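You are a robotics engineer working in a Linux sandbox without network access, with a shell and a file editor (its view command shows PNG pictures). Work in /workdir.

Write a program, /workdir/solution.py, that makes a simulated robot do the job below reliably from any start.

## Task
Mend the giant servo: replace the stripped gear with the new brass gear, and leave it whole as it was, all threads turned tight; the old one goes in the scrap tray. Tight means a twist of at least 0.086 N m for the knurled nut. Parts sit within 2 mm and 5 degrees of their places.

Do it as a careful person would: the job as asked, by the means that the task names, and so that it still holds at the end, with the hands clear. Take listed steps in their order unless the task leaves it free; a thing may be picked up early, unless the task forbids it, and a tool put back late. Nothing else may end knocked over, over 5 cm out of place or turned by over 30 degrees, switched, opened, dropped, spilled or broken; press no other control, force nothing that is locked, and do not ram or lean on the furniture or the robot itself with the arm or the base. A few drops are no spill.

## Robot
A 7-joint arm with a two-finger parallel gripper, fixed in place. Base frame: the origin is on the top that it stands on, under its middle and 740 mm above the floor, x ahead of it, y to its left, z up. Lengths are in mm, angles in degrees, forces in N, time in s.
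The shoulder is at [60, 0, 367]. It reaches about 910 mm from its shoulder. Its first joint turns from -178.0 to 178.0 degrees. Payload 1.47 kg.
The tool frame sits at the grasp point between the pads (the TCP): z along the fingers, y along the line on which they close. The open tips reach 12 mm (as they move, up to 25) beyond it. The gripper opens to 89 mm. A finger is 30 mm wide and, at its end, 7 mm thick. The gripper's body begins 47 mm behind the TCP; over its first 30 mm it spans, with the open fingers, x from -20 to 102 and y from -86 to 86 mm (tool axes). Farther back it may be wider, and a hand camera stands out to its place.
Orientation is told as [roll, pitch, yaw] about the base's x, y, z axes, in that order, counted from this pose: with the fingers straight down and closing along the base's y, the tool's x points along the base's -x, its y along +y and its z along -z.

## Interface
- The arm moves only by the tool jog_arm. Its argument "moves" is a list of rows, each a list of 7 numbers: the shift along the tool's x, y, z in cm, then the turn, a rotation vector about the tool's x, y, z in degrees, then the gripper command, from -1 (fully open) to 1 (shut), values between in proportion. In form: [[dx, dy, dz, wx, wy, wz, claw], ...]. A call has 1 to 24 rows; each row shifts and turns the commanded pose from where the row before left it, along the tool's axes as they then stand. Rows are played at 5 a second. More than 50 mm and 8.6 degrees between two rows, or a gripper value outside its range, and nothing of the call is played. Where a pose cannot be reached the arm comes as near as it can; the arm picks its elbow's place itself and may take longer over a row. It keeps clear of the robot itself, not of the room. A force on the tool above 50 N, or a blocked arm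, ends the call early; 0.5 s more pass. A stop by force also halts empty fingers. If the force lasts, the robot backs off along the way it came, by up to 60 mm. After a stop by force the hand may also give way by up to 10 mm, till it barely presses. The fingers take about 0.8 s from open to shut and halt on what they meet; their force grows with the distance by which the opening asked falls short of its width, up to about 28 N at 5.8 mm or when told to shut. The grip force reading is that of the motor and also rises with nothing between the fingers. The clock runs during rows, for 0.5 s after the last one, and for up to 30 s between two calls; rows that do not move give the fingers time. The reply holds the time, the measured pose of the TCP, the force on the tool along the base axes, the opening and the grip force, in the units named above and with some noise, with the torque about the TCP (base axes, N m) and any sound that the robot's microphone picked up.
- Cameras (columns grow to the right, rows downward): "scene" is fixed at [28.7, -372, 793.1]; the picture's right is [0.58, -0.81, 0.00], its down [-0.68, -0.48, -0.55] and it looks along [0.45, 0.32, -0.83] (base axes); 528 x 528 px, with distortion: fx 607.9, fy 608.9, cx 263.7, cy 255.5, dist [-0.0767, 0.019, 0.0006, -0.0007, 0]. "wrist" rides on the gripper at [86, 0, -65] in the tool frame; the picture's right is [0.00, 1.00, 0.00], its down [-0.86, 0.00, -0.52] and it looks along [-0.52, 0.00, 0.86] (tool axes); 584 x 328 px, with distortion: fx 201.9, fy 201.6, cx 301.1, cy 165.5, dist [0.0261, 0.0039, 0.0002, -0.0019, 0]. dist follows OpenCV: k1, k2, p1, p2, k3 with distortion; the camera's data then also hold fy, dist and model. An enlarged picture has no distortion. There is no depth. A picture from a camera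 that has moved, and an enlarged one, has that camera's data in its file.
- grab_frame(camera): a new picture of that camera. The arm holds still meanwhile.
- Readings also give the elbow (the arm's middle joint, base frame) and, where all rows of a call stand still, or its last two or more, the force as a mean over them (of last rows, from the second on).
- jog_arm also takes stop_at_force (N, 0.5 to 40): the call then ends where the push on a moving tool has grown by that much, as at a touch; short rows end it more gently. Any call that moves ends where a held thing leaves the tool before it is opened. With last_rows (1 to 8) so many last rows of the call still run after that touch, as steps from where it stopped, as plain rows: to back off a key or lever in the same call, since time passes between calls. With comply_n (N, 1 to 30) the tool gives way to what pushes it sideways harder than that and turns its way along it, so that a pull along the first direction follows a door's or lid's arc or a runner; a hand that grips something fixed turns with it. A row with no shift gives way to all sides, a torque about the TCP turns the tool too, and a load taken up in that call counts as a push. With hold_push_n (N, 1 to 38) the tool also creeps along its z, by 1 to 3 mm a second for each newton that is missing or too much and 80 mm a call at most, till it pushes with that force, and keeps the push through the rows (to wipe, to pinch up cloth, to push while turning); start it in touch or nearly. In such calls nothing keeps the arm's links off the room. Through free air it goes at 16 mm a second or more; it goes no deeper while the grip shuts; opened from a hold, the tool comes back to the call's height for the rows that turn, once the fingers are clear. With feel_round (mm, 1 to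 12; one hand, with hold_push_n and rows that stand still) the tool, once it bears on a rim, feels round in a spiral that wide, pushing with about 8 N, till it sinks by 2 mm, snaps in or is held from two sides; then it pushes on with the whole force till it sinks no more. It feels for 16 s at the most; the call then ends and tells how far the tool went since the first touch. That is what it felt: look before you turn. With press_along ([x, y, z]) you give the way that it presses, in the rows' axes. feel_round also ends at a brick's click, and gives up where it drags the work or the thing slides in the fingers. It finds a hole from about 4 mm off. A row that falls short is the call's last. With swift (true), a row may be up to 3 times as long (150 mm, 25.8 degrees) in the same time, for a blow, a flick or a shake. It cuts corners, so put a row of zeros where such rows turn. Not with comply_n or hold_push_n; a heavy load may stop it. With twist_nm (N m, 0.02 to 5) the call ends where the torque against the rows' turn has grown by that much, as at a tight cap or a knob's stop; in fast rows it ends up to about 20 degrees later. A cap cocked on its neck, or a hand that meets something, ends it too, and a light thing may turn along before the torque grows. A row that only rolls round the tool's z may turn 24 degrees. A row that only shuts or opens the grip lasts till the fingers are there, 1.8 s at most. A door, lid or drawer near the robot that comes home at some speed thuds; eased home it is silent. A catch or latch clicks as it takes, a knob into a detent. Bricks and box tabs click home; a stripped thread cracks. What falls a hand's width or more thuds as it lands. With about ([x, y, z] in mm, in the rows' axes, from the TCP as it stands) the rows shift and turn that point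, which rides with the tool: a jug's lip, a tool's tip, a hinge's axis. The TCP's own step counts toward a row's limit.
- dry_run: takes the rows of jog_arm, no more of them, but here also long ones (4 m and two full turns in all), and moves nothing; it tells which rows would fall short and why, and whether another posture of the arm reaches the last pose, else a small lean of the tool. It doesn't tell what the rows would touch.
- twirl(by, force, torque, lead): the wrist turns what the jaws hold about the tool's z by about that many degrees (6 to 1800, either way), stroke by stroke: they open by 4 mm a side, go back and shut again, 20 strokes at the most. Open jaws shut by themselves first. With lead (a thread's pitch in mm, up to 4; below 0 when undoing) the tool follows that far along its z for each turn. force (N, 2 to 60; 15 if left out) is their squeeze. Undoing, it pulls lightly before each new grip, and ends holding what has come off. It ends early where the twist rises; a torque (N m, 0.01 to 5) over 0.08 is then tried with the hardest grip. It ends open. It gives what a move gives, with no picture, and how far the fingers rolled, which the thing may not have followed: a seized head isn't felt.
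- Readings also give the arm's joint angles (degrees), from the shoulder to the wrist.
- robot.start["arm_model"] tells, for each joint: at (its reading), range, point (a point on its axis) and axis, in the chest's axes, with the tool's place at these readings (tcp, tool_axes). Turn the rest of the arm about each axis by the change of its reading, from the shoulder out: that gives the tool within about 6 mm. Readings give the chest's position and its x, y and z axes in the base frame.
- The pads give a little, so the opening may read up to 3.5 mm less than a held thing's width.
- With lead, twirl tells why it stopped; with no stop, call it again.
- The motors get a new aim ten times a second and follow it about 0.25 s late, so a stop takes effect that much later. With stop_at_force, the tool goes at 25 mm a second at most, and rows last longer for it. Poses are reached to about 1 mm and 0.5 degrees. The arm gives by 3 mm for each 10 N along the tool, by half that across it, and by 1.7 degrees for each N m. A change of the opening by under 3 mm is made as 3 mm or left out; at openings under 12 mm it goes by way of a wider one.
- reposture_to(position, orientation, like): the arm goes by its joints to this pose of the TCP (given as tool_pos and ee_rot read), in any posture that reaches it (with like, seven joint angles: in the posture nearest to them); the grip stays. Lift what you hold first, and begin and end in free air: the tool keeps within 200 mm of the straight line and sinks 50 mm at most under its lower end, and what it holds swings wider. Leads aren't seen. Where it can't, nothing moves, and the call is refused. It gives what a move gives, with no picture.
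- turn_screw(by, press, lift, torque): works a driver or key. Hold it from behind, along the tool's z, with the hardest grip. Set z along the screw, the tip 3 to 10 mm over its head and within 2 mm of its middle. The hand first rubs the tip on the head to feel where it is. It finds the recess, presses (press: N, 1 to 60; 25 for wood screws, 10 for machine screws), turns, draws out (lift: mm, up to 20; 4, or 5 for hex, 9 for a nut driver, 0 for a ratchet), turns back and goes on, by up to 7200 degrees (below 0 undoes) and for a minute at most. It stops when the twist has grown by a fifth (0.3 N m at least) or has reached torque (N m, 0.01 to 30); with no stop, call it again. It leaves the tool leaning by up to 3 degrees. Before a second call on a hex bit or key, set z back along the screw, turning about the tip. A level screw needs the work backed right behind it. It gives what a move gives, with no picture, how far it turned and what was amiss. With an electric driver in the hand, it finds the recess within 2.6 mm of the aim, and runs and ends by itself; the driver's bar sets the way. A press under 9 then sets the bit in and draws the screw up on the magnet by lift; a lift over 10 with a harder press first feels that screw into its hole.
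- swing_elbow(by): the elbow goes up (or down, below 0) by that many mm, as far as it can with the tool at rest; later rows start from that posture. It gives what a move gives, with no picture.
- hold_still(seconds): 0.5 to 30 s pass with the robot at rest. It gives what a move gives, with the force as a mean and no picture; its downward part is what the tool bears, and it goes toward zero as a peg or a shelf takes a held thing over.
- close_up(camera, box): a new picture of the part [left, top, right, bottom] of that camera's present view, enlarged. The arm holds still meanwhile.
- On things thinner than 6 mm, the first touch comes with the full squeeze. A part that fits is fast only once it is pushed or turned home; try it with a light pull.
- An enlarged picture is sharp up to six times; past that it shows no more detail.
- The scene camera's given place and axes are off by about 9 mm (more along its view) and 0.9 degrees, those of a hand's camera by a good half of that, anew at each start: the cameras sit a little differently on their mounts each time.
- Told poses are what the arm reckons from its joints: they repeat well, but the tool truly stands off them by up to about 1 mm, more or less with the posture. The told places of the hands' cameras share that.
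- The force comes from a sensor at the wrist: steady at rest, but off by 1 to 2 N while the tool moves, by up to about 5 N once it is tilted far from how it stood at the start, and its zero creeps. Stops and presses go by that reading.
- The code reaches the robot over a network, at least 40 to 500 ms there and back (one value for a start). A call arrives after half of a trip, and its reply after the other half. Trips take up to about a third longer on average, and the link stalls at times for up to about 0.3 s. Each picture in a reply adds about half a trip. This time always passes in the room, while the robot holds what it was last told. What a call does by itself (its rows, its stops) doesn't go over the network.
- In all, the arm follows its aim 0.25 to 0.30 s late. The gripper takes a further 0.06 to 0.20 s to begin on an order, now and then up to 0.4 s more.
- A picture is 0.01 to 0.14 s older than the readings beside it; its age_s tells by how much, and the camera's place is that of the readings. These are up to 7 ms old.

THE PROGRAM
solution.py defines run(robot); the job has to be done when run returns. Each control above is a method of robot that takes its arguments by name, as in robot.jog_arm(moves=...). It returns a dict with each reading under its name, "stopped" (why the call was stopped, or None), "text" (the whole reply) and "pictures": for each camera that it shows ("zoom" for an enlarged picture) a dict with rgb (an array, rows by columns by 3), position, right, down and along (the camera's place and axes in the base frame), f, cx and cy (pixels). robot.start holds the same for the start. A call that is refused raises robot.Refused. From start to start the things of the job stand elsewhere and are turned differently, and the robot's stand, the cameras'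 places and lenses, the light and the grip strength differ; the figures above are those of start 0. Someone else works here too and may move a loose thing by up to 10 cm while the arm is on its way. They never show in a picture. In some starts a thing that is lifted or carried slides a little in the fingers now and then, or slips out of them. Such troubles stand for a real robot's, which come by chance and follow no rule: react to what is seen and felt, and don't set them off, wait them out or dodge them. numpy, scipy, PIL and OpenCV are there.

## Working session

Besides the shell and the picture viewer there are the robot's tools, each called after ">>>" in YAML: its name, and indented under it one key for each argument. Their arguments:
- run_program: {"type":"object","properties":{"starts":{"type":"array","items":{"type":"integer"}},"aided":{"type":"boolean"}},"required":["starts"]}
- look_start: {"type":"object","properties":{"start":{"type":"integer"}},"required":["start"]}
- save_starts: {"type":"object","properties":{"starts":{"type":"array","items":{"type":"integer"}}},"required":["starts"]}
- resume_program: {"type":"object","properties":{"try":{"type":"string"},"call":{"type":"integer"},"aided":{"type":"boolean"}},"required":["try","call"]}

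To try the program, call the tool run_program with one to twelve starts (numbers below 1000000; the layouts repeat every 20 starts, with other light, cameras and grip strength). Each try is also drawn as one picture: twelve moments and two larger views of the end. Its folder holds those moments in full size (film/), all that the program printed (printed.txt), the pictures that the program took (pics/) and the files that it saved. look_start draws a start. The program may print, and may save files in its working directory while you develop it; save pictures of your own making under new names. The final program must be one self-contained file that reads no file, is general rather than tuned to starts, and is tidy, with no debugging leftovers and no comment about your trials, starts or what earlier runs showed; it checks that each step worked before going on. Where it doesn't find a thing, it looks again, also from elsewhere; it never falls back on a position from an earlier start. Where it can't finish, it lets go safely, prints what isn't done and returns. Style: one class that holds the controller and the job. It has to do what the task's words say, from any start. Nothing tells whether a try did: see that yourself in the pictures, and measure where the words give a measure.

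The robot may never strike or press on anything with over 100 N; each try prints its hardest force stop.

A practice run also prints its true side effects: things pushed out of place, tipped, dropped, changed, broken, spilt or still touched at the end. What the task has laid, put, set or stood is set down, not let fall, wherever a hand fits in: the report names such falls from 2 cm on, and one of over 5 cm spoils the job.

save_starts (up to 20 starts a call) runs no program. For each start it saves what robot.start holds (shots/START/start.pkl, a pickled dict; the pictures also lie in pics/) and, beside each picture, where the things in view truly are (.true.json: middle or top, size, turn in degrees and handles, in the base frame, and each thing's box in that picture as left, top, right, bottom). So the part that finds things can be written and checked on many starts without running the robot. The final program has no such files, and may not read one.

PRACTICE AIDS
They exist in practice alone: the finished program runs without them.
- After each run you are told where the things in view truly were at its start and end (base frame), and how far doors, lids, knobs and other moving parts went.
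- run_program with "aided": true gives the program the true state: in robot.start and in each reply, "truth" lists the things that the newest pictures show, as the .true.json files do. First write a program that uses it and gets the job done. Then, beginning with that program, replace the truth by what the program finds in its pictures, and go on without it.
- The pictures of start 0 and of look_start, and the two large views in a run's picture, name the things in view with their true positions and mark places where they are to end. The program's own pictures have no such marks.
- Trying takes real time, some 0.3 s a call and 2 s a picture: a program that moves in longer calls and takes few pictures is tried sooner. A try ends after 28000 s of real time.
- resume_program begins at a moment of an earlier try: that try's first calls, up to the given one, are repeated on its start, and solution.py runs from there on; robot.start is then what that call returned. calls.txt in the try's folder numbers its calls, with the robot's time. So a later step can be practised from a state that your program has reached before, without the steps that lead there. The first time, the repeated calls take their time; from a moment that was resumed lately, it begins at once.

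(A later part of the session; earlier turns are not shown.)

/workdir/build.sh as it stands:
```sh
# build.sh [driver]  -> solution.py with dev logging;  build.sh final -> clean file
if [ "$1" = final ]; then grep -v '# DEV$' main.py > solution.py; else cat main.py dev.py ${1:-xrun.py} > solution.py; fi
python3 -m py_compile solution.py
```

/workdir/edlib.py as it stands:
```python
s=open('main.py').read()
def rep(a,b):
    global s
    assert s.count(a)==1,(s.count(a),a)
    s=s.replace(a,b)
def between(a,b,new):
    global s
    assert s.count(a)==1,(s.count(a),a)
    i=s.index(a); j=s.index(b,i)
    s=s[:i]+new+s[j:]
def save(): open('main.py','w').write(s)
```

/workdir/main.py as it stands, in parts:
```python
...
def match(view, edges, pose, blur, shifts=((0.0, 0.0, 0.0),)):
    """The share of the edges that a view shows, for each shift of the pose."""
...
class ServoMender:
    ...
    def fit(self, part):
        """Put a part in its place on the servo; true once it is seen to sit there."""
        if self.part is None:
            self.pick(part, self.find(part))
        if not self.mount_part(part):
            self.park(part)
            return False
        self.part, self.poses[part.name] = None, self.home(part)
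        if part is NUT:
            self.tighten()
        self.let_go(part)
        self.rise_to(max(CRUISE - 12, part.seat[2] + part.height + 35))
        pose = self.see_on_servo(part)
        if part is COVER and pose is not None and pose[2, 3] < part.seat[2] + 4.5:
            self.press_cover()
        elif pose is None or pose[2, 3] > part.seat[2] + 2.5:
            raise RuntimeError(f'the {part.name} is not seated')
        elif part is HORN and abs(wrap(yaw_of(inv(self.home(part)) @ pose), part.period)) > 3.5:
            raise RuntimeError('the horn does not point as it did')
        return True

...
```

>>> run_program:
  starts: [136,137,138,139,140,141,142,143,144,145,146,147]

```text
start 136: the program ran to its end; ended at 738 s after 407 calls; force stops 0; side effects: none; picture: runs/047_start136/film.png
truly, at the start (base frame, mm): brass gear middle [457.0, -111.0, 8.0], turned -84.0 degrees; round servo horn middle [414.0, -202.0, 78.0], turned 0.0 degrees; gear cover middle [430.0, -202.0, 60.0], turned 0.0 degrees; knurled nut middle [414.0, -202.0, 87.0], turned 0.0 degrees; scrap tray top [430.0, -2.0, 4.0], turned 0.0 degrees; leaflet middle [518.0, 159.0, 133.0], turned 1.0 degrees; scrap tray middle [430.0, -2.0, 13.0], turned 0.0 degrees
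truly, at the end (base frame, mm): round servo horn middle [414.0, -202.0, 78.0], turned -1.0 degrees; gear cover middle [430.0, -202.0, 60.0], turned 0.0 degrees; knurled nut middle [414.0, -202.0, 87.0], turned 52.0 degrees; stripped gear middle [428.0, -10.0, 12.0], turned -90.0 degrees; scrap tray top [430.0, -2.0, 4.0], turned 0.0 degrees; scrap tray middle [430.0, -2.0, 13.0], turned 0.0 degrees; leaflet middle [518.0, 159.0, 133.0], turned 1.0 degrees; pin board middle [220.0, -192.0, 9.0], turned 0.0 degrees; small battery light middle [730.0, -182.0, 50.0], turned 98.0 degrees
The servo is mended.

start 137: the program ran to its end; ended at 654 s after 404 calls; force stops 0; side effects: none; picture: runs/047_start137/film.png
truly, at the start (base frame, mm): brass gear middle [401.0, -116.0, 14.0], turned 150.0 degrees; round servo horn middle [364.0, -152.0, 78.0], turned 0.0 degrees; gear cover middle [380.0, -152.0, 60.0], turned 0.0 degrees; knurled nut middle [364.0, -152.0, 87.0], turned 0.0 degrees; scrap tray top [380.0, 48.0, 4.0], turned 0.0 degrees; leaflet middle [406.0, 217.0, 133.0], turned -2.0 degrees; scrap tray middle [380.0, 48.0, 13.0], turned 0.0 degrees; small battery light middle [680.0, -132.0, 50.0], turned 98.0 degrees; pin board middle [170.0, -142.0, 9.0], turned 0.0 degrees
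truly, at the end (base frame, mm): round servo horn middle [364.0, -151.0, 78.0], turned 0.0 degrees; gear cover middle [380.0, -152.0, 60.0], turned 0.0 degrees; knurled nut middle [364.0, -152.0, 87.0], turned -110.0 degrees; stripped gear middle [377.0, 40.0, 12.0], turned -105.0 degrees; scrap tray top [380.0, 48.0, 4.0], turned 0.0 degrees; scrap tray middle [380.0, 48.0, 13.0], turned 0.0 degrees; leaflet middle [406.0, 217.0, 133.0], turned -2.0 degrees; pin board middle [170.0, -142.0, 9.0], turned 0.0 degrees; small battery light middle [680.0, -132.0, 50.0], turned 98.0 degrees
The servo is mended.

start 138: the program ran to its end; ended at 745 s after 405 calls; force stops 0; side effects: none; picture: runs/047_start138/film.png
truly, at the start (base frame, mm): brass gear middle [541.0, -172.0, 14.0], turned -160.0 degrees; round servo horn middle [464.0, -152.0, 78.0], turned 0.0 degrees; gear cover middle [480.0, -152.0, 60.0], turned 0.0 degrees; knurled nut middle [464.0, -152.0, 87.0], turned 0.0 degrees; scrap tray top [480.0, 48.0, 4.0], turned 0.0 degrees; scrap tray middle [480.0, 48.0, 13.0], turned 0.0 degrees; leaflet middle [469.0, 219.0, 133.0], turned -3.0 degrees; pin board middle [270.0, -142.0, 9.0], turned 0.0 degrees; small battery light middle [780.0, -132.0, 50.0], turned 98.0 degrees
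truly, at the end (base frame, mm): round servo horn middle [464.0, -152.0, 78.0], turned 0.0 degrees; gear cover middle [480.0, -152.0, 60.0], turned 0.0 degrees; knurled nut middle [464.0, -152.0, 87.0], turned 71.0 degrees; stripped gear middle [477.0, 41.0, 12.0], turned -90.0 degrees; scrap tray top [480.0, 48.0, 4.0], turned 0.0 degrees; scrap tray middle [480.0, 48.0, 13.0], turned 0.0 degrees; leaflet middle [469.0, 219.0, 133.0], turned -3.0 degrees; pin board middle [270.0, -142.0, 9.0], turned 0.0 degrees; small battery light middle [780.0, -132.0, 50.0], turned 98.0 degrees
The servo is mended.

start 139: the program ran to its end; ended at 749 s after 403 calls; force stops 0; side effects: none; picture: runs/047_start139/film.png
truly, at the start (base frame, mm): brass gear middle [379.0, -54.0, 8.0], turned 127.0 degrees; round servo horn middle [364.0, -152.0, 78.0], turned 0.0 degrees; gear cover middle [380.0, -152.0, 60.0], turned 0.0 degrees; knurled nut middle [364.0, -152.0, 87.0], turned 0.0 degrees; scrap tray top [380.0, 48.0, 4.0], turned 0.0 degrees; leaflet middle [379.0, 207.0, 133.0], turned 1.0 degrees; scrap tray middle [380.0, 48.0, 13.0], turned 0.0 degrees
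truly, at the end (base frame, mm): round servo horn middle [364.0, -152.0, 78.0], turned 0.0 degrees; gear cover middle [380.0, -152.0, 60.0], turned 0.0 degrees; knurled nut middle [364.0, -152.0, 87.0], turned 166.0 degrees; stripped gear middle [377.0, 41.0, 12.0], turned -90.0 degrees; scrap tray top [380.0, 48.0, 4.0], turned 0.0 degrees; scrap tray middle [380.0, 48.0, 13.0], turned 0.0 degrees; leaflet middle [379.0, 207.0, 133.0], turned 1.0 degrees; pin board middle [170.0, -142.0, 9.0], turned 0.0 degrees; small battery light middle [680.0, -132.0, 50.0], turned 98.0 degrees
The servo is mended.

start 140: the program ran to its end; ended at 644 s after 402 calls; force stops 0; side effects: none; picture: runs/047_start140/film.png
truly, at the start (base frame, mm): brass gear middle [246.0, -122.0, 16.0], turned 138.0 degrees; round servo horn middle [414.0, -52.0, 78.0], turned 0.0 degrees; gear cover middle [430.0, -52.0, 60.0], turned 0.0 degrees; knurled nut middle [414.0, -52.0, 87.0], turned 0.0 degrees; scrap tray top [325.0, 40.0, 4.0], turned 178.0 degrees; scrap tray middle [325.0, 40.0, 13.0], turned 178.0 degrees; leaflet middle [427.0, 229.0, 133.0], turned 6.0 degrees; small battery light middle [730.0, -32.0, 50.0], turned 98.0 degrees; pin board middle [241.0, -141.0, 9.0], turned -29.0 degrees
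truly, at the end (base frame, mm): round servo horn middle [414.0, -52.0, 78.0], turned 0.0 degrees; gear cover middle [430.0, -52.0, 60.0], turned 0.0 degrees; knurled nut middle [414.0, -52.0, 87.0], turned -87.0 degrees; stripped gear middle [320.0, 32.0, 12.0], turned -105.0 degrees; scrap tray top [325.0, 40.0, 4.0], turned 178.0 degrees; scrap tray middle [325.0, 40.0, 13.0], turned 178.0 degrees; leaflet middle [427.0, 229.0, 133.0], turned 6.0 degrees; pin board middle [241.0, -141.0, 9.0], turned -29.0 degrees; small battery light middle [730.0, -32.0, 50.0], turned 98.0 degrees
Setback: the horn is not where it was seen.
The servo is mended.

start 141: the program ran to its end; ended at 681 s after 429 calls; force stops 0; side effects: none; picture: runs/047_start141/film.png
truly, at the start (base frame, mm): brass gear middle [507.0, -7.0, 8.0], turned 156.0 degrees; round servo horn middle [464.0, -102.0, 78.0], turned 0.0 degrees; gear cover middle [480.0, -102.0, 60.0], turned 0.0 degrees; knurled nut middle [464.0, -102.0, 87.0], turned 0.0 degrees; scrap tray top [480.0, 98.0, 4.0], turned 0.0 degrees; scrap tray middle [480.0, 98.0, 13.0], turned 0.0 degrees; pin board middle [270.0, -92.0, 9.0], turned 0.0 degrees
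truly, at the end (base frame, mm): round servo horn middle [464.0, -103.0, 78.0], turned 0.0 degrees; gear cover middle [480.0, -102.0, 60.0], turned 0.0 degrees; knurled nut middle [464.0, -102.0, 87.0], turned -66.0 degrees; stripped gear middle [477.0, 89.0, 12.0], turned -105.0 degrees; scrap tray top [480.0, 98.0, 4.0], turned 0.0 degrees; scrap tray middle [480.0, 98.0, 13.0], turned 0.0 degrees; leaflet middle [560.0, 270.0, 133.0], turned -3.0 degrees; pin board middle [270.0, -92.0, 9.0], turned 0.0 degrees; small battery light middle [780.0, -82.0, 50.0], turned 98.0 degrees
Setback: the brass gear is not where it was seen.
The servo is mended.

start 142: the program ran to its end; ended at 769 s after 460 calls; force stops 0; side effects: none; picture: runs/047_start142/film.png
truly, at the start (base frame, mm): brass gear middle [235.0, 342.0, 8.0], turned 104.0 degrees; round servo horn middle [400.0, 397.0, 78.0], turned 45.0 degrees; gear cover middle [412.0, 409.0, 60.0], turned 45.0 degrees; knurled nut middle [400.0, 397.0, 87.0], turned 45.0 degrees; scrap tray top [369.0, 502.0, 4.0], turned 62.0 degrees; leaflet middle [196.0, 646.0, 133.0], turned 61.0 degrees; pin board middle [256.0, 267.0, 9.0], turned 45.0 degrees
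truly, at the end (base frame, mm): round servo horn middle [400.0, 398.0, 78.0], turned 45.0 degrees; gear cover middle [412.0, 409.0, 60.0], turned 45.0 degrees; knurled nut middle [400.0, 397.0, 87.0], turned 25.0 degrees; stripped gear middle [375.0, 502.0, 12.0], turned 0.0 degrees; scrap tray top [369.0, 502.0, 4.0], turned 62.0 degrees; scrap tray middle [369.0, 502.0, 13.0], turned 62.0 degrees; leaflet middle [196.0, 646.0, 133.0], turned 61.0 degrees; small battery light middle [610.0, 635.0, 50.0], turned 143.0 degrees; pin board middle [256.0, 267.0, 9.0], turned 45.0 degrees
Setback: the brass gear is not seated.
Setback: the brass gear is not seated.
The servo is mended.

start 143: the program ran to its end; ended at 704 s after 408 calls; force stops 0; side effects: none; picture: runs/047_start143/film.png
truly, at the start (base frame, mm): brass gear middle [345.0, -299.0, 8.0], turned -89.0 degrees; round servo horn middle [414.0, -152.0, 78.0], turned 0.0 degrees; gear cover middle [430.0, -152.0, 60.0], turned 0.0 degrees; knurled nut middle [414.0, -152.0, 87.0], turned 0.0 degrees; scrap tray top [430.0, 48.0, 4.0], turned 0.0 degrees; pin board middle [220.0, -142.0, 9.0], turned 0.0 degrees; scrap tray middle [430.0, 48.0, 13.0], turned 0.0 degrees
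truly, at the end (base frame, mm): round servo horn middle [414.0, -151.0, 78.0], turned -1.0 degrees; gear cover middle [430.0, -152.0, 60.0], turned 0.0 degrees; knurled nut middle [414.0, -152.0, 87.0], turned 92.0 degrees; stripped gear middle [426.0, 37.0, 12.0], turned -105.0 degrees; scrap tray top [430.0, 48.0, 4.0], turned 0.0 degrees; scrap tray middle [430.0, 48.0, 13.0], turned 0.0 degrees; leaflet middle [390.0, 217.0, 133.0], turned -1.0 degrees; pin board middle [220.0, -142.0, 9.0], turned 0.0 degrees; small battery light middle [730.0, -132.0, 50.0], turned 98.0 degrees
The servo is mended.

start 144: the program ran to its end; ended at 737 s after 409 calls; force stops 0; side effects: none; picture: runs/047_start144/film.png
truly, at the start (base frame, mm): brass gear middle [234.0, -74.0, 8.0], turned 33.0 degrees; round servo horn middle [414.0, -2.0, 78.0], turned 0.0 degrees; gear cover middle [430.0, -2.0, 60.0], turned 0.0 degrees; knurled nut middle [414.0, -2.0, 87.0], turned 0.0 degrees; scrap tray top [430.0, 198.0, 4.0], turned 0.0 degrees; small battery light middle [730.0, 18.0, 50.0], turned 98.0 degrees
truly, at the end (base frame, mm): round servo horn middle [414.0, -1.0, 78.0], turned 0.0 degrees; gear cover middle [430.0, -2.0, 60.0], turned 0.0 degrees; knurled nut middle [414.0, -2.0, 87.0], turned -21.0 degrees; stripped gear middle [429.0, 190.0, 12.0], turned -90.0 degrees; scrap tray top [430.0, 198.0, 4.0], turned 0.0 degrees; scrap tray middle [430.0, 198.0, 13.0], turned 0.0 degrees; leaflet middle [431.0, 370.0, 133.0], turned 1.0 degrees; pin board middle [220.0, 8.0, 9.0], turned 0.0 degrees; small battery light middle [730.0, 18.0, 50.0], turned 98.0 degrees
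Setback: the brass gear is not where it was seen.
The servo is mended.

start 145: the program ran to its end; ended at 884 s after 422 calls; force stops 0; side effects: none; picture: runs/047_start145/film.png
truly, at the start (base frame, mm): brass gear middle [495.0, -21.0, 8.0], turned -89.0 degrees; round servo horn middle [414.0, -102.0, 78.0], turned 0.0 degrees; gear cover middle [430.0, -102.0, 60.0], turned 0.0 degrees; knurled nut middle [414.0, -102.0, 87.0], turned 0.0 degrees; scrap tray top [430.0, 98.0, 4.0], turned 0.0 degrees; leaflet middle [417.0, 261.0, 133.0], turned -1.0 degrees; scrap tray middle [430.0, 98.0, 13.0], turned 0.0 degrees; pin board middle [220.0, -92.0, 9.0], turned 0.0 degrees
truly, at the end (base frame, mm): round servo horn middle [414.0, -102.0, 78.0], turned 0.0 degrees; gear cover middle [430.0, -102.0, 60.0], turned 0.0 degrees; knurled nut middle [414.0, -102.0, 87.0], turned 114.0 degrees; stripped gear middle [425.0, 89.0, 12.0], turned -105.0 degrees; scrap tray top [430.0, 98.0, 4.0], turned 0.0 degrees; scrap tray middle [430.0, 98.0, 13.0], turned 0.0 degrees; leaflet middle [417.0, 261.0, 133.0], turned -1.0 degrees; pin board middle [220.0, -92.0, 9.0], turned 0.0 degrees; small battery light middle [730.0, -82.0, 50.0], turned 98.0 degrees
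Setback: the brass gear is not where it was seen.
The servo is mended.

start 146: the program ran to its end; ended at 664 s after 400 calls; force stops 0; side effects: none; picture: runs/047_start146/film.png
truly, at the start (base frame, mm): brass gear middle [569.0, -91.0, 8.0], turned -110.0 degrees; round servo horn middle [614.0, 48.0, 78.0], turned 0.0 degrees; gear cover middle [630.0, 48.0, 60.0], turned 0.0 degrees; knurled nut middle [614.0, 48.0, 87.0], turned 0.0 degrees; scrap tray top [630.0, 248.0, 4.0], turned 0.0 degrees; leaflet middle [603.0, 414.0, 133.0], turned 2.0 degrees; scrap tray middle [630.0, 248.0, 13.0], turned 0.0 degrees; pin board middle [420.0, 58.0, 9.0], turned 0.0 degrees
truly, at the end (base frame, mm): round servo horn middle [614.0, 48.0, 78.0], turned 0.0 degrees; gear cover middle [630.0, 48.0, 60.0], turned 0.0 degrees; knurled nut middle [614.0, 48.0, 87.0], turned 105.0 degrees; stripped gear middle [629.0, 239.0, 12.0], turned -90.0 degrees; scrap tray top [630.0, 248.0, 4.0], turned 0.0 degrees; scrap tray middle [630.0, 248.0, 13.0], turned 0.0 degrees; leaflet middle [603.0, 414.0, 133.0], turned 2.0 degrees; pin board middle [420.0, 58.0, 9.0], turned 0.0 degrees; small battery light middle [930.0, 68.0, 50.0], turned 98.0 degrees
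The servo is mended.

start 147: the program ran to its end; ended at 764 s after 393 calls; force stops 0; side effects: none; picture: runs/047_start147/film.png
truly, at the start (base frame, mm): brass gear middle [556.0, 78.0, 8.0], turned -132.0 degrees; round servo horn middle [414.0, -52.0, 78.0], turned 0.0 degrees; gear cover middle [430.0, -52.0, 60.0], turned 0.0 degrees; knurled nut middle [414.0, -52.0, 87.0], turned 0.0 degrees; scrap tray top [430.0, 148.0, 4.0], turned 0.0 degrees; leaflet middle [422.0, 319.0, 133.0], turned 3.0 degrees; scrap tray middle [430.0, 148.0, 13.0], turned 0.0 degrees
truly, at the end (base frame, mm): round servo horn middle [414.0, -52.0, 78.0], turned 0.0 degrees; gear cover middle [430.0, -52.0, 60.0], turned 0.0 degrees; knurled nut middle [414.0, -52.0, 87.0], turned 173.0 degrees; stripped gear middle [428.0, 141.0, 12.0], turned -90.0 degrees; scrap tray top [430.0, 148.0, 4.0], turned 0.0 degrees; scrap tray middle [430.0, 148.0, 13.0], turned 0.0 degrees; leaflet middle [422.0, 319.0, 133.0], turned 3.0 degrees; pin board middle [220.0, -42.0, 9.0], turned 0.0 degrees; small battery light middle [730.0, -32.0, 50.0], turned 98.0 degrees
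The servo is mended.
```

```bash
cd /workdir && ls runs/047_start142/pics | grep png | tr '\n' ' '; cat mont.py; cat crop.py
```

```text
000_scene.png 000_wrist.png 004_zoom.png 005_zoom.png 007_wrist.png 010_wrist.png 012_wrist.png 016_zoom.png 017_zoom.png 021_zoom.png 025_zoom.png 028_zoom.png 032_zoom.png 033_zoom.png 035_zoom.png 039_zoom.png 040_zoom.png 106_zoom.png 109_wrist.png 111_zoom.png 120_zoom.png 121_zoom.png 127_zoom.png 130_wrist.png 132_zoom.png 140_zoom.png 141_zoom.png 148_zoom.png 150_wrist.png 152_zoom.png 162_zoom.png 163_zoom.png 169_zoom.png 172_wrist.png 174_wrist.png 176_wrist.png 178_zoom.png 186_zoom.png 187_zoom.png 194_zoom.png 195_wrist.png 197_wrist.png 199_zoom.png 206_zoom.png 208_zoom.png 209_zoom.png 212_zoom.png 214_zoom.png 215_wrist.png 219_zoom.png 225_zoom.png 227_zoom.png 228_zoom.png 246_zoom.png 250_zoom.png 251_zoom.png 257_zoom.png 259_zoom.png 260_zoom.png 273_zoom.png 277_zoom.png 278_zoom.png 285_zoom.png 287_zoom.png 288_zoom.png 301_zoom.png 304_zoom.png 306_zoom.png 307_wrist.png 310_zoom.png 317_zoom.png 319_zoom.png 320_zoom.png 337_zoom.png 340_zoom.png 343_zoom.png 344_wrist.png 347_zoom.png 353_zoom.png 355_zoom.png 356_zoom.png 367_zoom.png 379_zoom.png 382_zoom.png 383_wrist.png 386_zoom.png 392_zoom.png 395_zoom.png 396_zoom.png 409_zoom.png 412_zoom.png 414_zoom.png 415_wrist.png 418_zoom.png 425_zoom.png 427_zoom.png 428_zoom.png 502_zoom.png 505_zoom.png 507_zoom.png 508_zoom.png import cv2,numpy as np,sys
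def mont(files,out,cols=3,w=None):
    ims=[cv2.imread(f) if isinstance(f,str) else f for f in files]
    if w: ims=[cv2.resize(i,(w,int(i.shape[0]*w/i.shape[1])),interpolation=cv2.INTER_AREA if w<i.shape[1] else cv2.INTER_CUBIC) for i in ims]
    H=max(i.shape[0] for i in ims);W=max(i.shape[1] for i in ims)
    o=np.zeros((H*((len(ims)+cols-1)//cols),W*cols,3),np.uint8)
    for k,i in enumerate(ims):
        i=i.copy()
        if isinstance(files[k],str): cv2.putText(i,files[k].split('/')[-1][:-4],(3,14),0,0.45,(255,0,255),1)
        o[k//cols*H:k//cols*H+i.shape[0],k%cols*W:k%cols*W+i.shape[1]]=i
    cv2.imwrite(out,o)
if __name__=='__main__':
    mont(sys.argv[4:],sys.argv[1],int(sys.argv[2]),int(sys.argv[3]) or None)
import json,sys,glob,numpy as np,cv2
from PIL import Image
g={}; exec(open('/workdir/main.py').read(),g)
run=sys.argv[1]; p=np.array(list(map(float,sys.argv[2].split(',')))); first=int(sys.argv[3])
tiles=[]
for f in sorted(glob.glob(f'runs/{run}/pics/*_wrist.json'), key=lambda f:int(f.split('/')[-1].split('_')[0])):
    if int(f.split('/')[-1].split('_')[0])<first: continue
    d=json.load(open(f)); d['rgb']=np.array(Image.open(f[:-4]+'png').convert('RGB'))
    v=g['new_view'](d,np.eye(4)); u,w=g['project'](v,p)
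    im=cv2.copyMakeBorder(d['rgb'],50,50,50,50,0)
    if not(0<u<584 and 0<w<328): continue
    t=cv2.resize(im[int(w):int(w)+100,int(u):int(u)+100],None,fx=3,fy=3,interpolation=cv2.INTER_CUBIC)
    cv2.putText(t,f.split('/')[-1][:4],(3,15),0,0.5,(255,0,0)); tiles.append(t)
    if len(tiles)==8: break
while len(tiles)%4: tiles.append(np.zeros_like(tiles[0]))
Image.fromarray(np.vstack([np.hstack(tiles[i:i+4]) for i in range(0,len(tiles),4)])).save('/workdir/crop.png')
```

View /workdir/runs/047_start142/film.png

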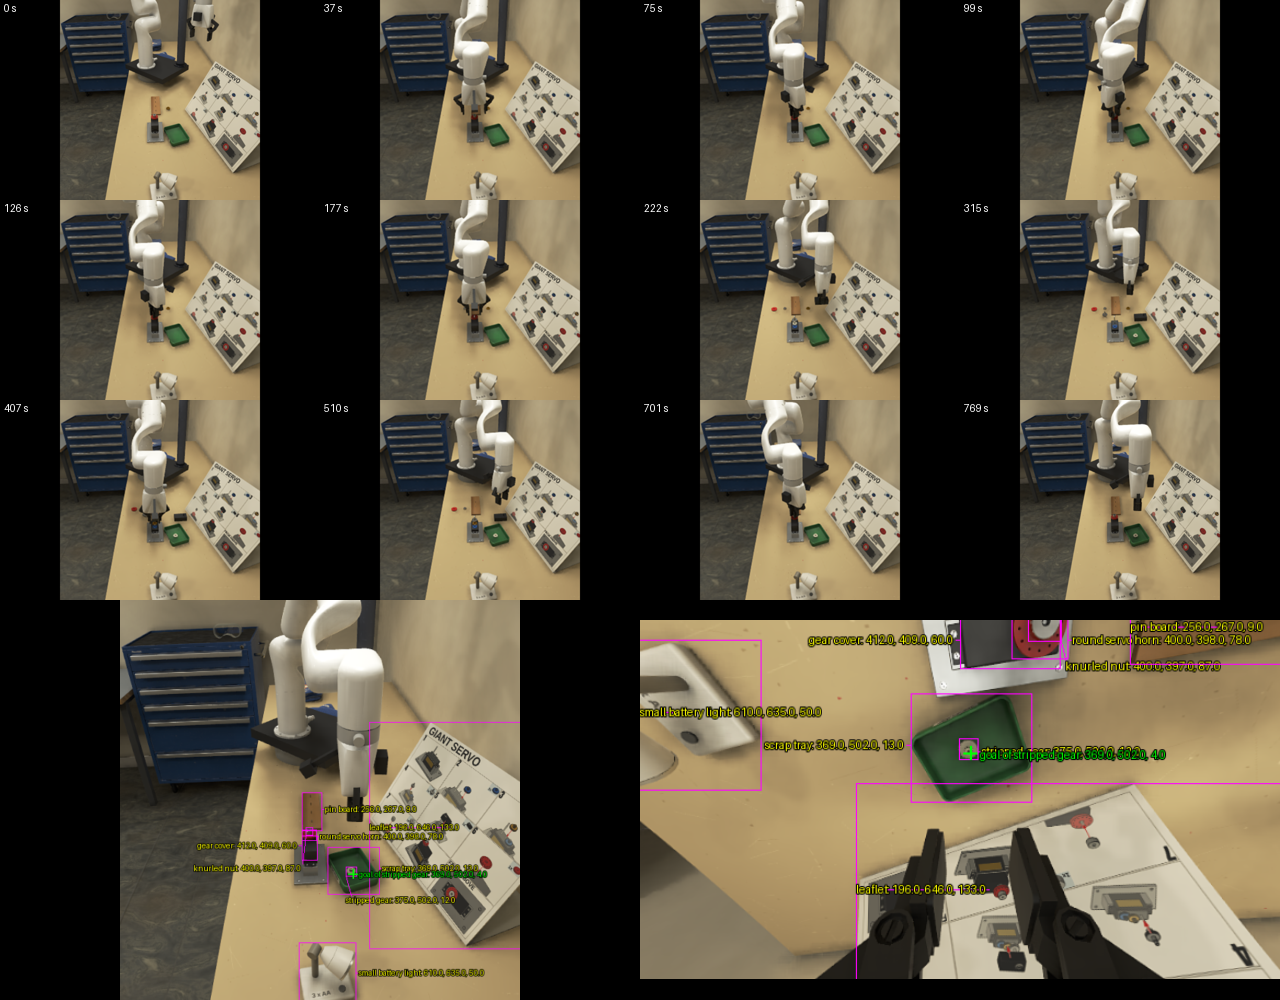

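```bash
cd /workdir && P=runs/047_start142/pics; python3 mont.py my/b142.png 3 0 $P/187_zoom.png $P/228_zoom.png $P/246_zoom.png $P/251_zoom.png $P/260_zoom.png $P/273_zoom.png $P/278_zoom.png $P/288_zoom.png $P/301_zoom.png $P/319_zoom.png $P/337_zoom.png $P/355_zoom.png; sed -n 210,285p runs/047_start142/calls.txt | tr '\n' ';'
```

```text
210 368.6 s close_up;211 369.8 s jog_arm;212 370.8 s jog_arm;213 372.1 s jog_arm;214 372.4 s close_up;215 372.8 s close_up;216 375.6 s jog_arm;217 376.9 s jog_arm;218 378.3 s jog_arm;219 379.9 s jog_arm;220 381.0 s jog_arm;221 381.3 s close_up;222 382.5 s jog_arm;223 382.7 s close_up;224 383.1 s close_up;225 385.6 s jog_arm;226 386.8 s hold_still;227 387.8 s jog_arm;228 389.0 s hold_still;229 390.0 s jog_arm;230 391.2 s hold_still;231 392.2 s jog_arm;232 393.4 s hold_still;233 397.0 s jog_arm;234 398.4 s jog_arm;235 399.7 s jog_arm;236 400.0 s close_up;237 401.1 s jog_arm;238 402.1 s jog_arm;239 403.5 s jog_arm;240 403.7 s close_up;241 404.1 s close_up;242 406.9 s jog_arm;243 408.1 s jog_arm;244 409.4 s jog_arm;245 411.0 s jog_arm;246 412.1 s jog_arm;247 412.4 s close_up;248 413.6 s jog_arm;249 413.9 s close_up;250 414.3 s close_up;251 416.7 s jog_arm;252 418.0 s hold_still;253 418.9 s jog_arm;254 420.2 s hold_still;255 421.2 s jog_arm;256 422.4 s hold_still;257 423.9 s jog_arm;258 428.2 s jog_arm;259 429.1 s jog_arm;260 430.5 s jog_arm;261 431.7 s jog_arm;262 431.9 s close_up;263 433.1 s jog_arm;264 436.1 s jog_arm;265 436.3 s close_up;266 441.4 s jog_arm;267 441.6 s close_up;268 442.1 s grab_frame;269 446.7 s jog_arm;270 450.3 s jog_arm;271 450.6 s close_up;272 453.1 s jog_arm;273 454.3 s jog_arm;274 455.6 s jog_arm;275 456.8 s jog_arm;276 458.4 s jog_arm;277 458.6 s close_up;278 461.8 s jog_arm;279 462.1 s close_up;280 462.5 s close_up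;281 464.2 s jog_arm;282 465.4 s hold_still;283 466.4 s jog_arm;284 467.6 s hold_still;285 468.6 s jog_arm;
```

View /workdir/my/b142.png

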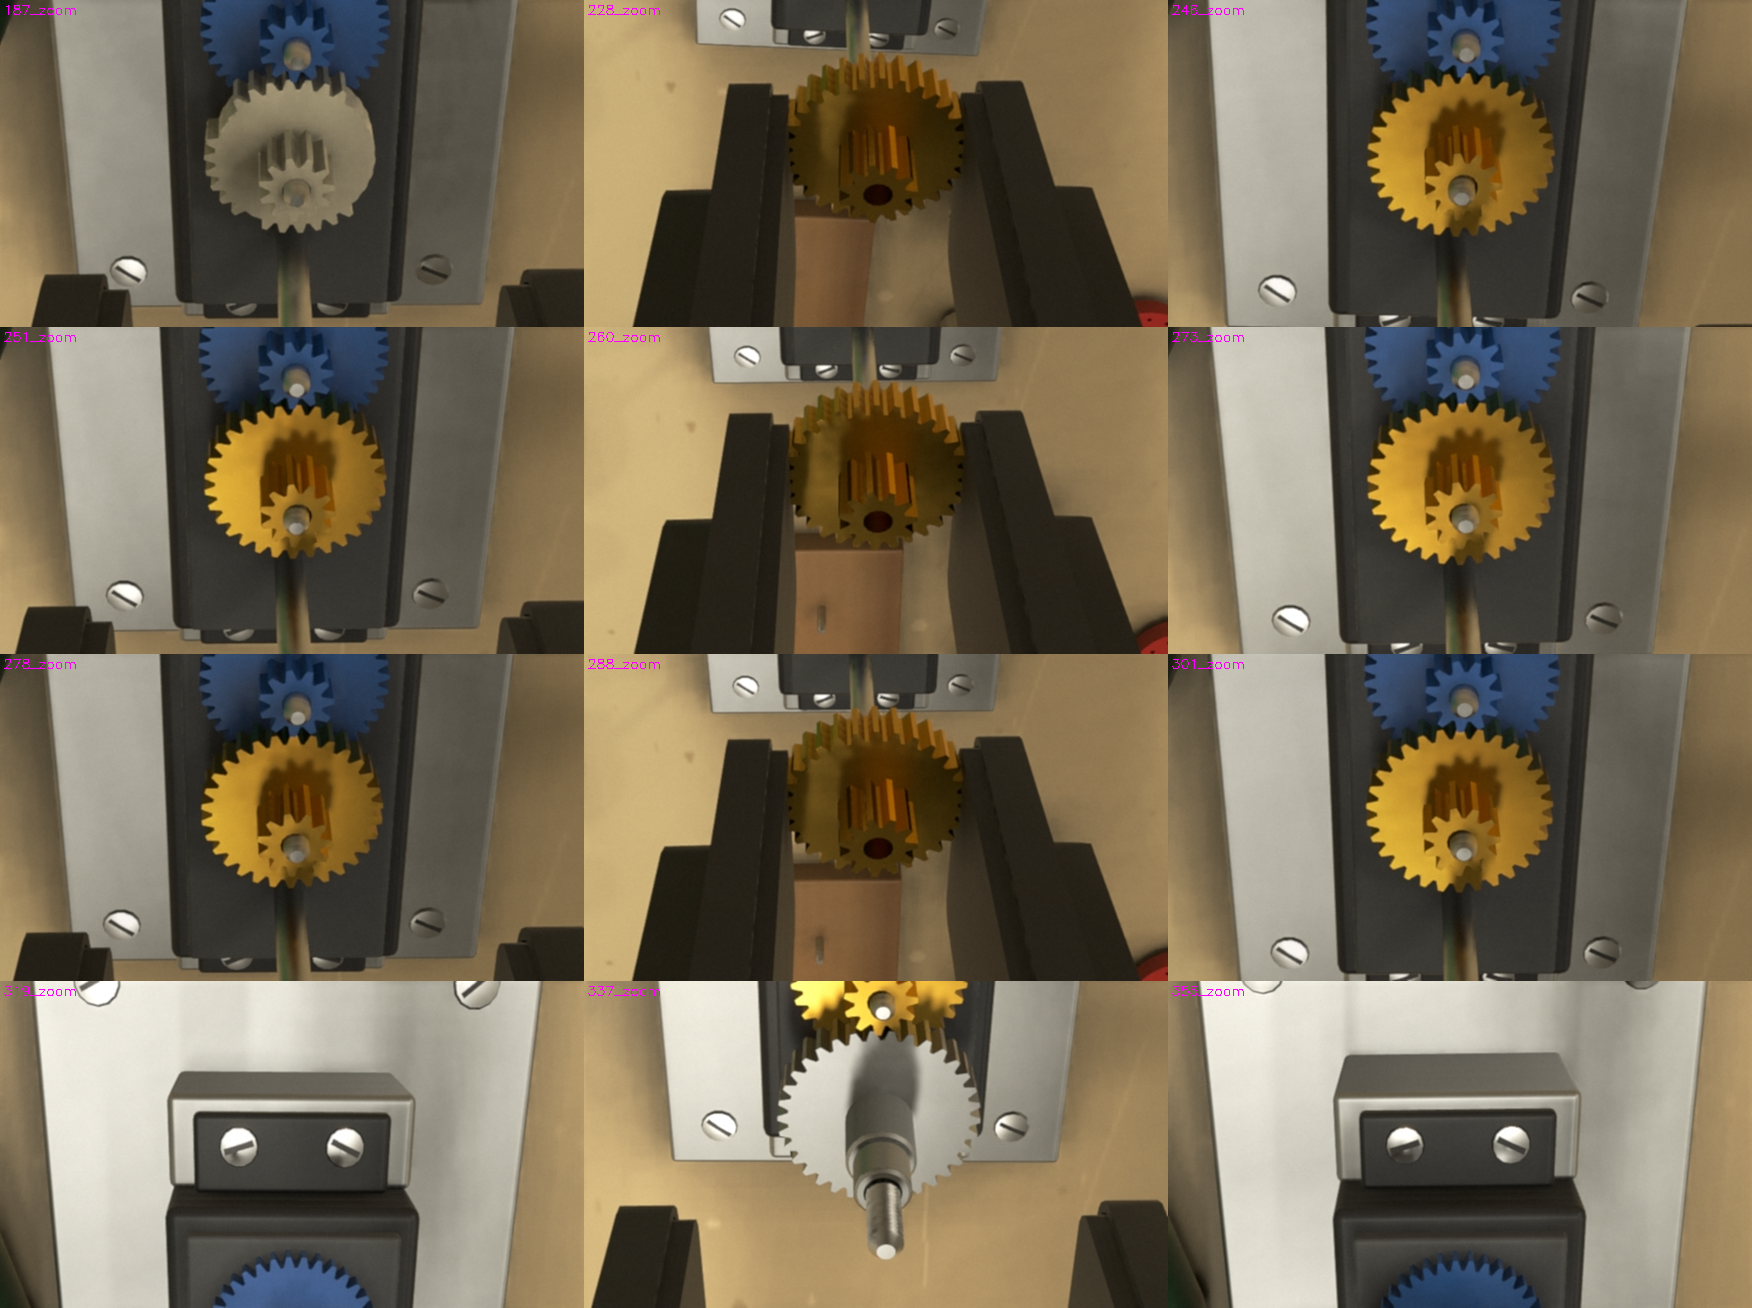

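```bash
cd /workdir && cat > seatz.py <<'EOF'
import re,glob,collections,numpy as np
D=collections.defaultdict(list)
for f in sorted(glob.glob('runs/04[0-9]*/log.txt'))+sorted(glob.glob('runs/03[5-9]*/log.txt')):
    for l in open(f):
        m=re.match(r'on servo (.*?) \[.*?\] (\S+) rel \[(\S+) (\S+) (\S+) \| (\S+)',l)
        if m and float(m[2])>0.3: D[m[1]].append((float(m[5]),float(m[2]),float(m[3]),float(m[4]),float(m[6]),f[5:-8]))
for k,v in D.items():
    z=np.array([a[0] for a in v]); print(k,len(z),np.percentile(z,[0,5,50,90,95,99,100]).round(2))
    print('   ',[(a[0],a[1],a[2],a[3],a[5]) for a in sorted(v)[-8:]])
EOF
python3 seatz.py
```

```text
knurled nut 85 [-0.2  -0.2   0.6   1.4   1.4   1.46  1.8 ]
    [(1.4, 0.728, 0.2, -0.69, '044_start120'), (1.4, 0.738, 0.37, -0.81, '038_start73'), (1.4, 0.781, 0.82, 0.23, '038_start26'), (1.4, 0.822, 1.09, 0.12, '038_start54'), (1.4, 0.833, 1.08, 0.11, '035_start22'), (1.4, 0.846, 0.85, -0.16, '044_start112'), (1.4, 0.851, 0.92, 0.18, '046_start129'), (1.8, 0.81, 0.76, -0.2, '035_start28')]
horn 95 [-0.6  -0.6   0.2   0.6   0.6   2.84  6.6 ]
    [(0.6, 0.919, 0.01, 0.44, '044_start116'), (0.6, 0.922, -0.76, -0.0, '038_start73'), (0.6, 0.927, 0.05, 1.21, '044_start118'), (0.6, 0.935, 0.05, 0.11, '035_start26'), (0.6, 0.936, 0.1, -0.42, '046_start129'), (0.6, 0.951, 0.45, -0.98, '044_start121'), (2.6, 0.64, 0.88, 0.2, '046_start14'), (6.6, 0.562, -1.1, 0.36, '035_start34')]
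gear cover 94 [-1.   -1.   -0.2   0.88  2.2   4.23  4.6 ]
    [(1.8, 0.651, -0.33, 0.17, '038_start34'), (1.8, 0.669, -1.47, 0.6, '040_start104'), (2.2, 0.615, -0.86, 0.61, '040_start104'), (2.2, 0.645, -0.64, 0.47, '040_start104'), (3.0, 0.579, 1.37, -0.03, '038_start34'), (3.0, 0.641, 1.61, -0.22, '038_start34'), (4.2, 0.678, -1.02, 0.69, '040_start104'), (4.6, 0.749, -0.2, -0.77, '044_start113')]
output gear 85 [-0.6  -0.12  0.6   1.    1.32  1.4   1.4 ]
    [(1.0, 0.736, 0.82, -0.24, '038_start53'), (1.0, 0.77, 0.81, 0.01, '044_start116'), (1.0, 0.787, 0.93, -0.01, '038_start37'), (1.4, 0.65, 0.75, -0.15, '038_start77'), (1.4, 0.687, 0.77, -0.27, '044_start119'), (1.4, 0.702, 0.49, -0.0, '038_start22'), (1.4, 0.743, 0.5, 0.06, '035_start22'), (1.4, 0.747, 0.94, -0.4, '035_start22')]
stripped gear 53 [-1.    0.04  1.4   2.2   2.6   2.6   2.6 ]
    [(2.2, 0.563, 0.71, -0.36, '035_start91'), (2.2, 0.569, 0.86, -0.32, '035_start91'), (2.2, 0.582, 0.91, -0.26, '035_start91'), (2.2, 0.619, 1.25, 0.09, '035_start34'), (2.6, 0.517, 0.88, -0.47, '035_start91'), (2.6, 0.519, 0.86, -0.22, '035_start91'), (2.6, 0.533, 0.75, -0.47, '035_start91'), (2.6, 0.602, 1.26, -0.34, '035_start34')]
brass gear 42 [-1.   -1.    1.    1.8   2.18  2.2   2.2 ]
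    [(1.4, 0.786, 0.09, 0.95, '038_start28'), (1.8, 0.519, 0.81, -0.48, '044_start114'), (1.8, 0.579, 1.18, -0.16, '038_start54'), (1.8, 0.656, 0.61, -0.23, '044_start122'), (1.8, 0.664, 1.01, 0.18, '044_start121'), (2.2, 0.642, 0.9, -0.11, '046_start129'), (2.2, 0.668, 0.83, -0.52, '046_start5'), (2.2, 0.674, 0.71, -1.05, '044_start115')]
```

```bash
cd /workdir && cat > e8.py <<'EOF'
from edlib import *
rep("elif pose is None or pose[2, 3] > part.seat[2] + 2.5:", "elif pose is None or pose[2, 3] > part.seat[2] + part.slack + 1.3:")
save()
EOF
python3 e8.py; python3 - <<'EOF'
import re,glob,ast,numpy as np
for f in sorted(glob.glob('runs/04[0-9]*/log.txt')):
    L=[l for l in open(f) if l.startswith('twists')]
    if not L: continue
    l=L[-1]; t=np.array(ast.literal_eval(l[7:l.index(']')+1]))
    print(f[5:-8],len(L),'mean of last 8: %.3f'%t[-8:].mean(),'best 4-run: %.3f'%np.convolve(t,np.ones(4)/4,'valid').max(), 'idle',l[l.index(']')+1:].strip())
EOF
```

```text
040_start104 1 mean of last 8: 0.105 best 4-run: 0.160 idle -0.040
040_start105 1 mean of last 8: 0.091 best 4-run: 0.165 idle 0.000
040_start107 1 mean of last 8: 0.120 best 4-run: 0.140 idle 0.050
040_start111 1 mean of last 8: 0.089 best 4-run: 0.172 idle 0.020
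044_start112 1 mean of last 8: 0.125 best 4-run: 0.188 idle -0.020
044_start113 1 mean of last 8: 0.100 best 4-run: 0.158 idle -0.010
044_start115 1 mean of last 8: 0.116 best 4-run: 0.180 idle -0.010
044_start116 1 mean of last 8: 0.059 best 4-run: 0.128 idle 0.030
044_start117 1 mean of last 8: 0.020 best 4-run: 0.120 idle 0.050
044_start118 1 mean of last 8: 0.110 best 4-run: 0.155 idle -0.010
044_start119 1 mean of last 8: 0.080 best 4-run: 0.160 idle 0.000
044_start120 1 mean of last 8: 0.100 best 4-run: 0.143 idle -0.020
044_start121 1 mean of last 8: 0.121 best 4-run: 0.173 idle -0.020
044_start122 1 mean of last 8: 0.133 best 4-run: 0.185 idle 0.010
044_start123 1 mean of last 8: 0.149 best 4-run: 0.185 idle 0.000
046_start111 1 mean of last 8: 0.096 best 4-run: 0.182 idle -0.020
046_start129 1 mean of last 8: 0.060 best 4-run: 0.125 idle 0.020
046_start14 1 mean of last 8: 0.108 best 4-run: 0.165 idle -0.020
046_start5 1 mean of last 8: 0.103 best 4-run: 0.160 idle 0.030
```

```bash
cd /workdir && cp main.py main_v11.py && bash build.sh final && awk 'length>120' solution.py; grep -n -i 'note(\|DEV\|truth\|open(' solution.py
```

```text
(no output)
```

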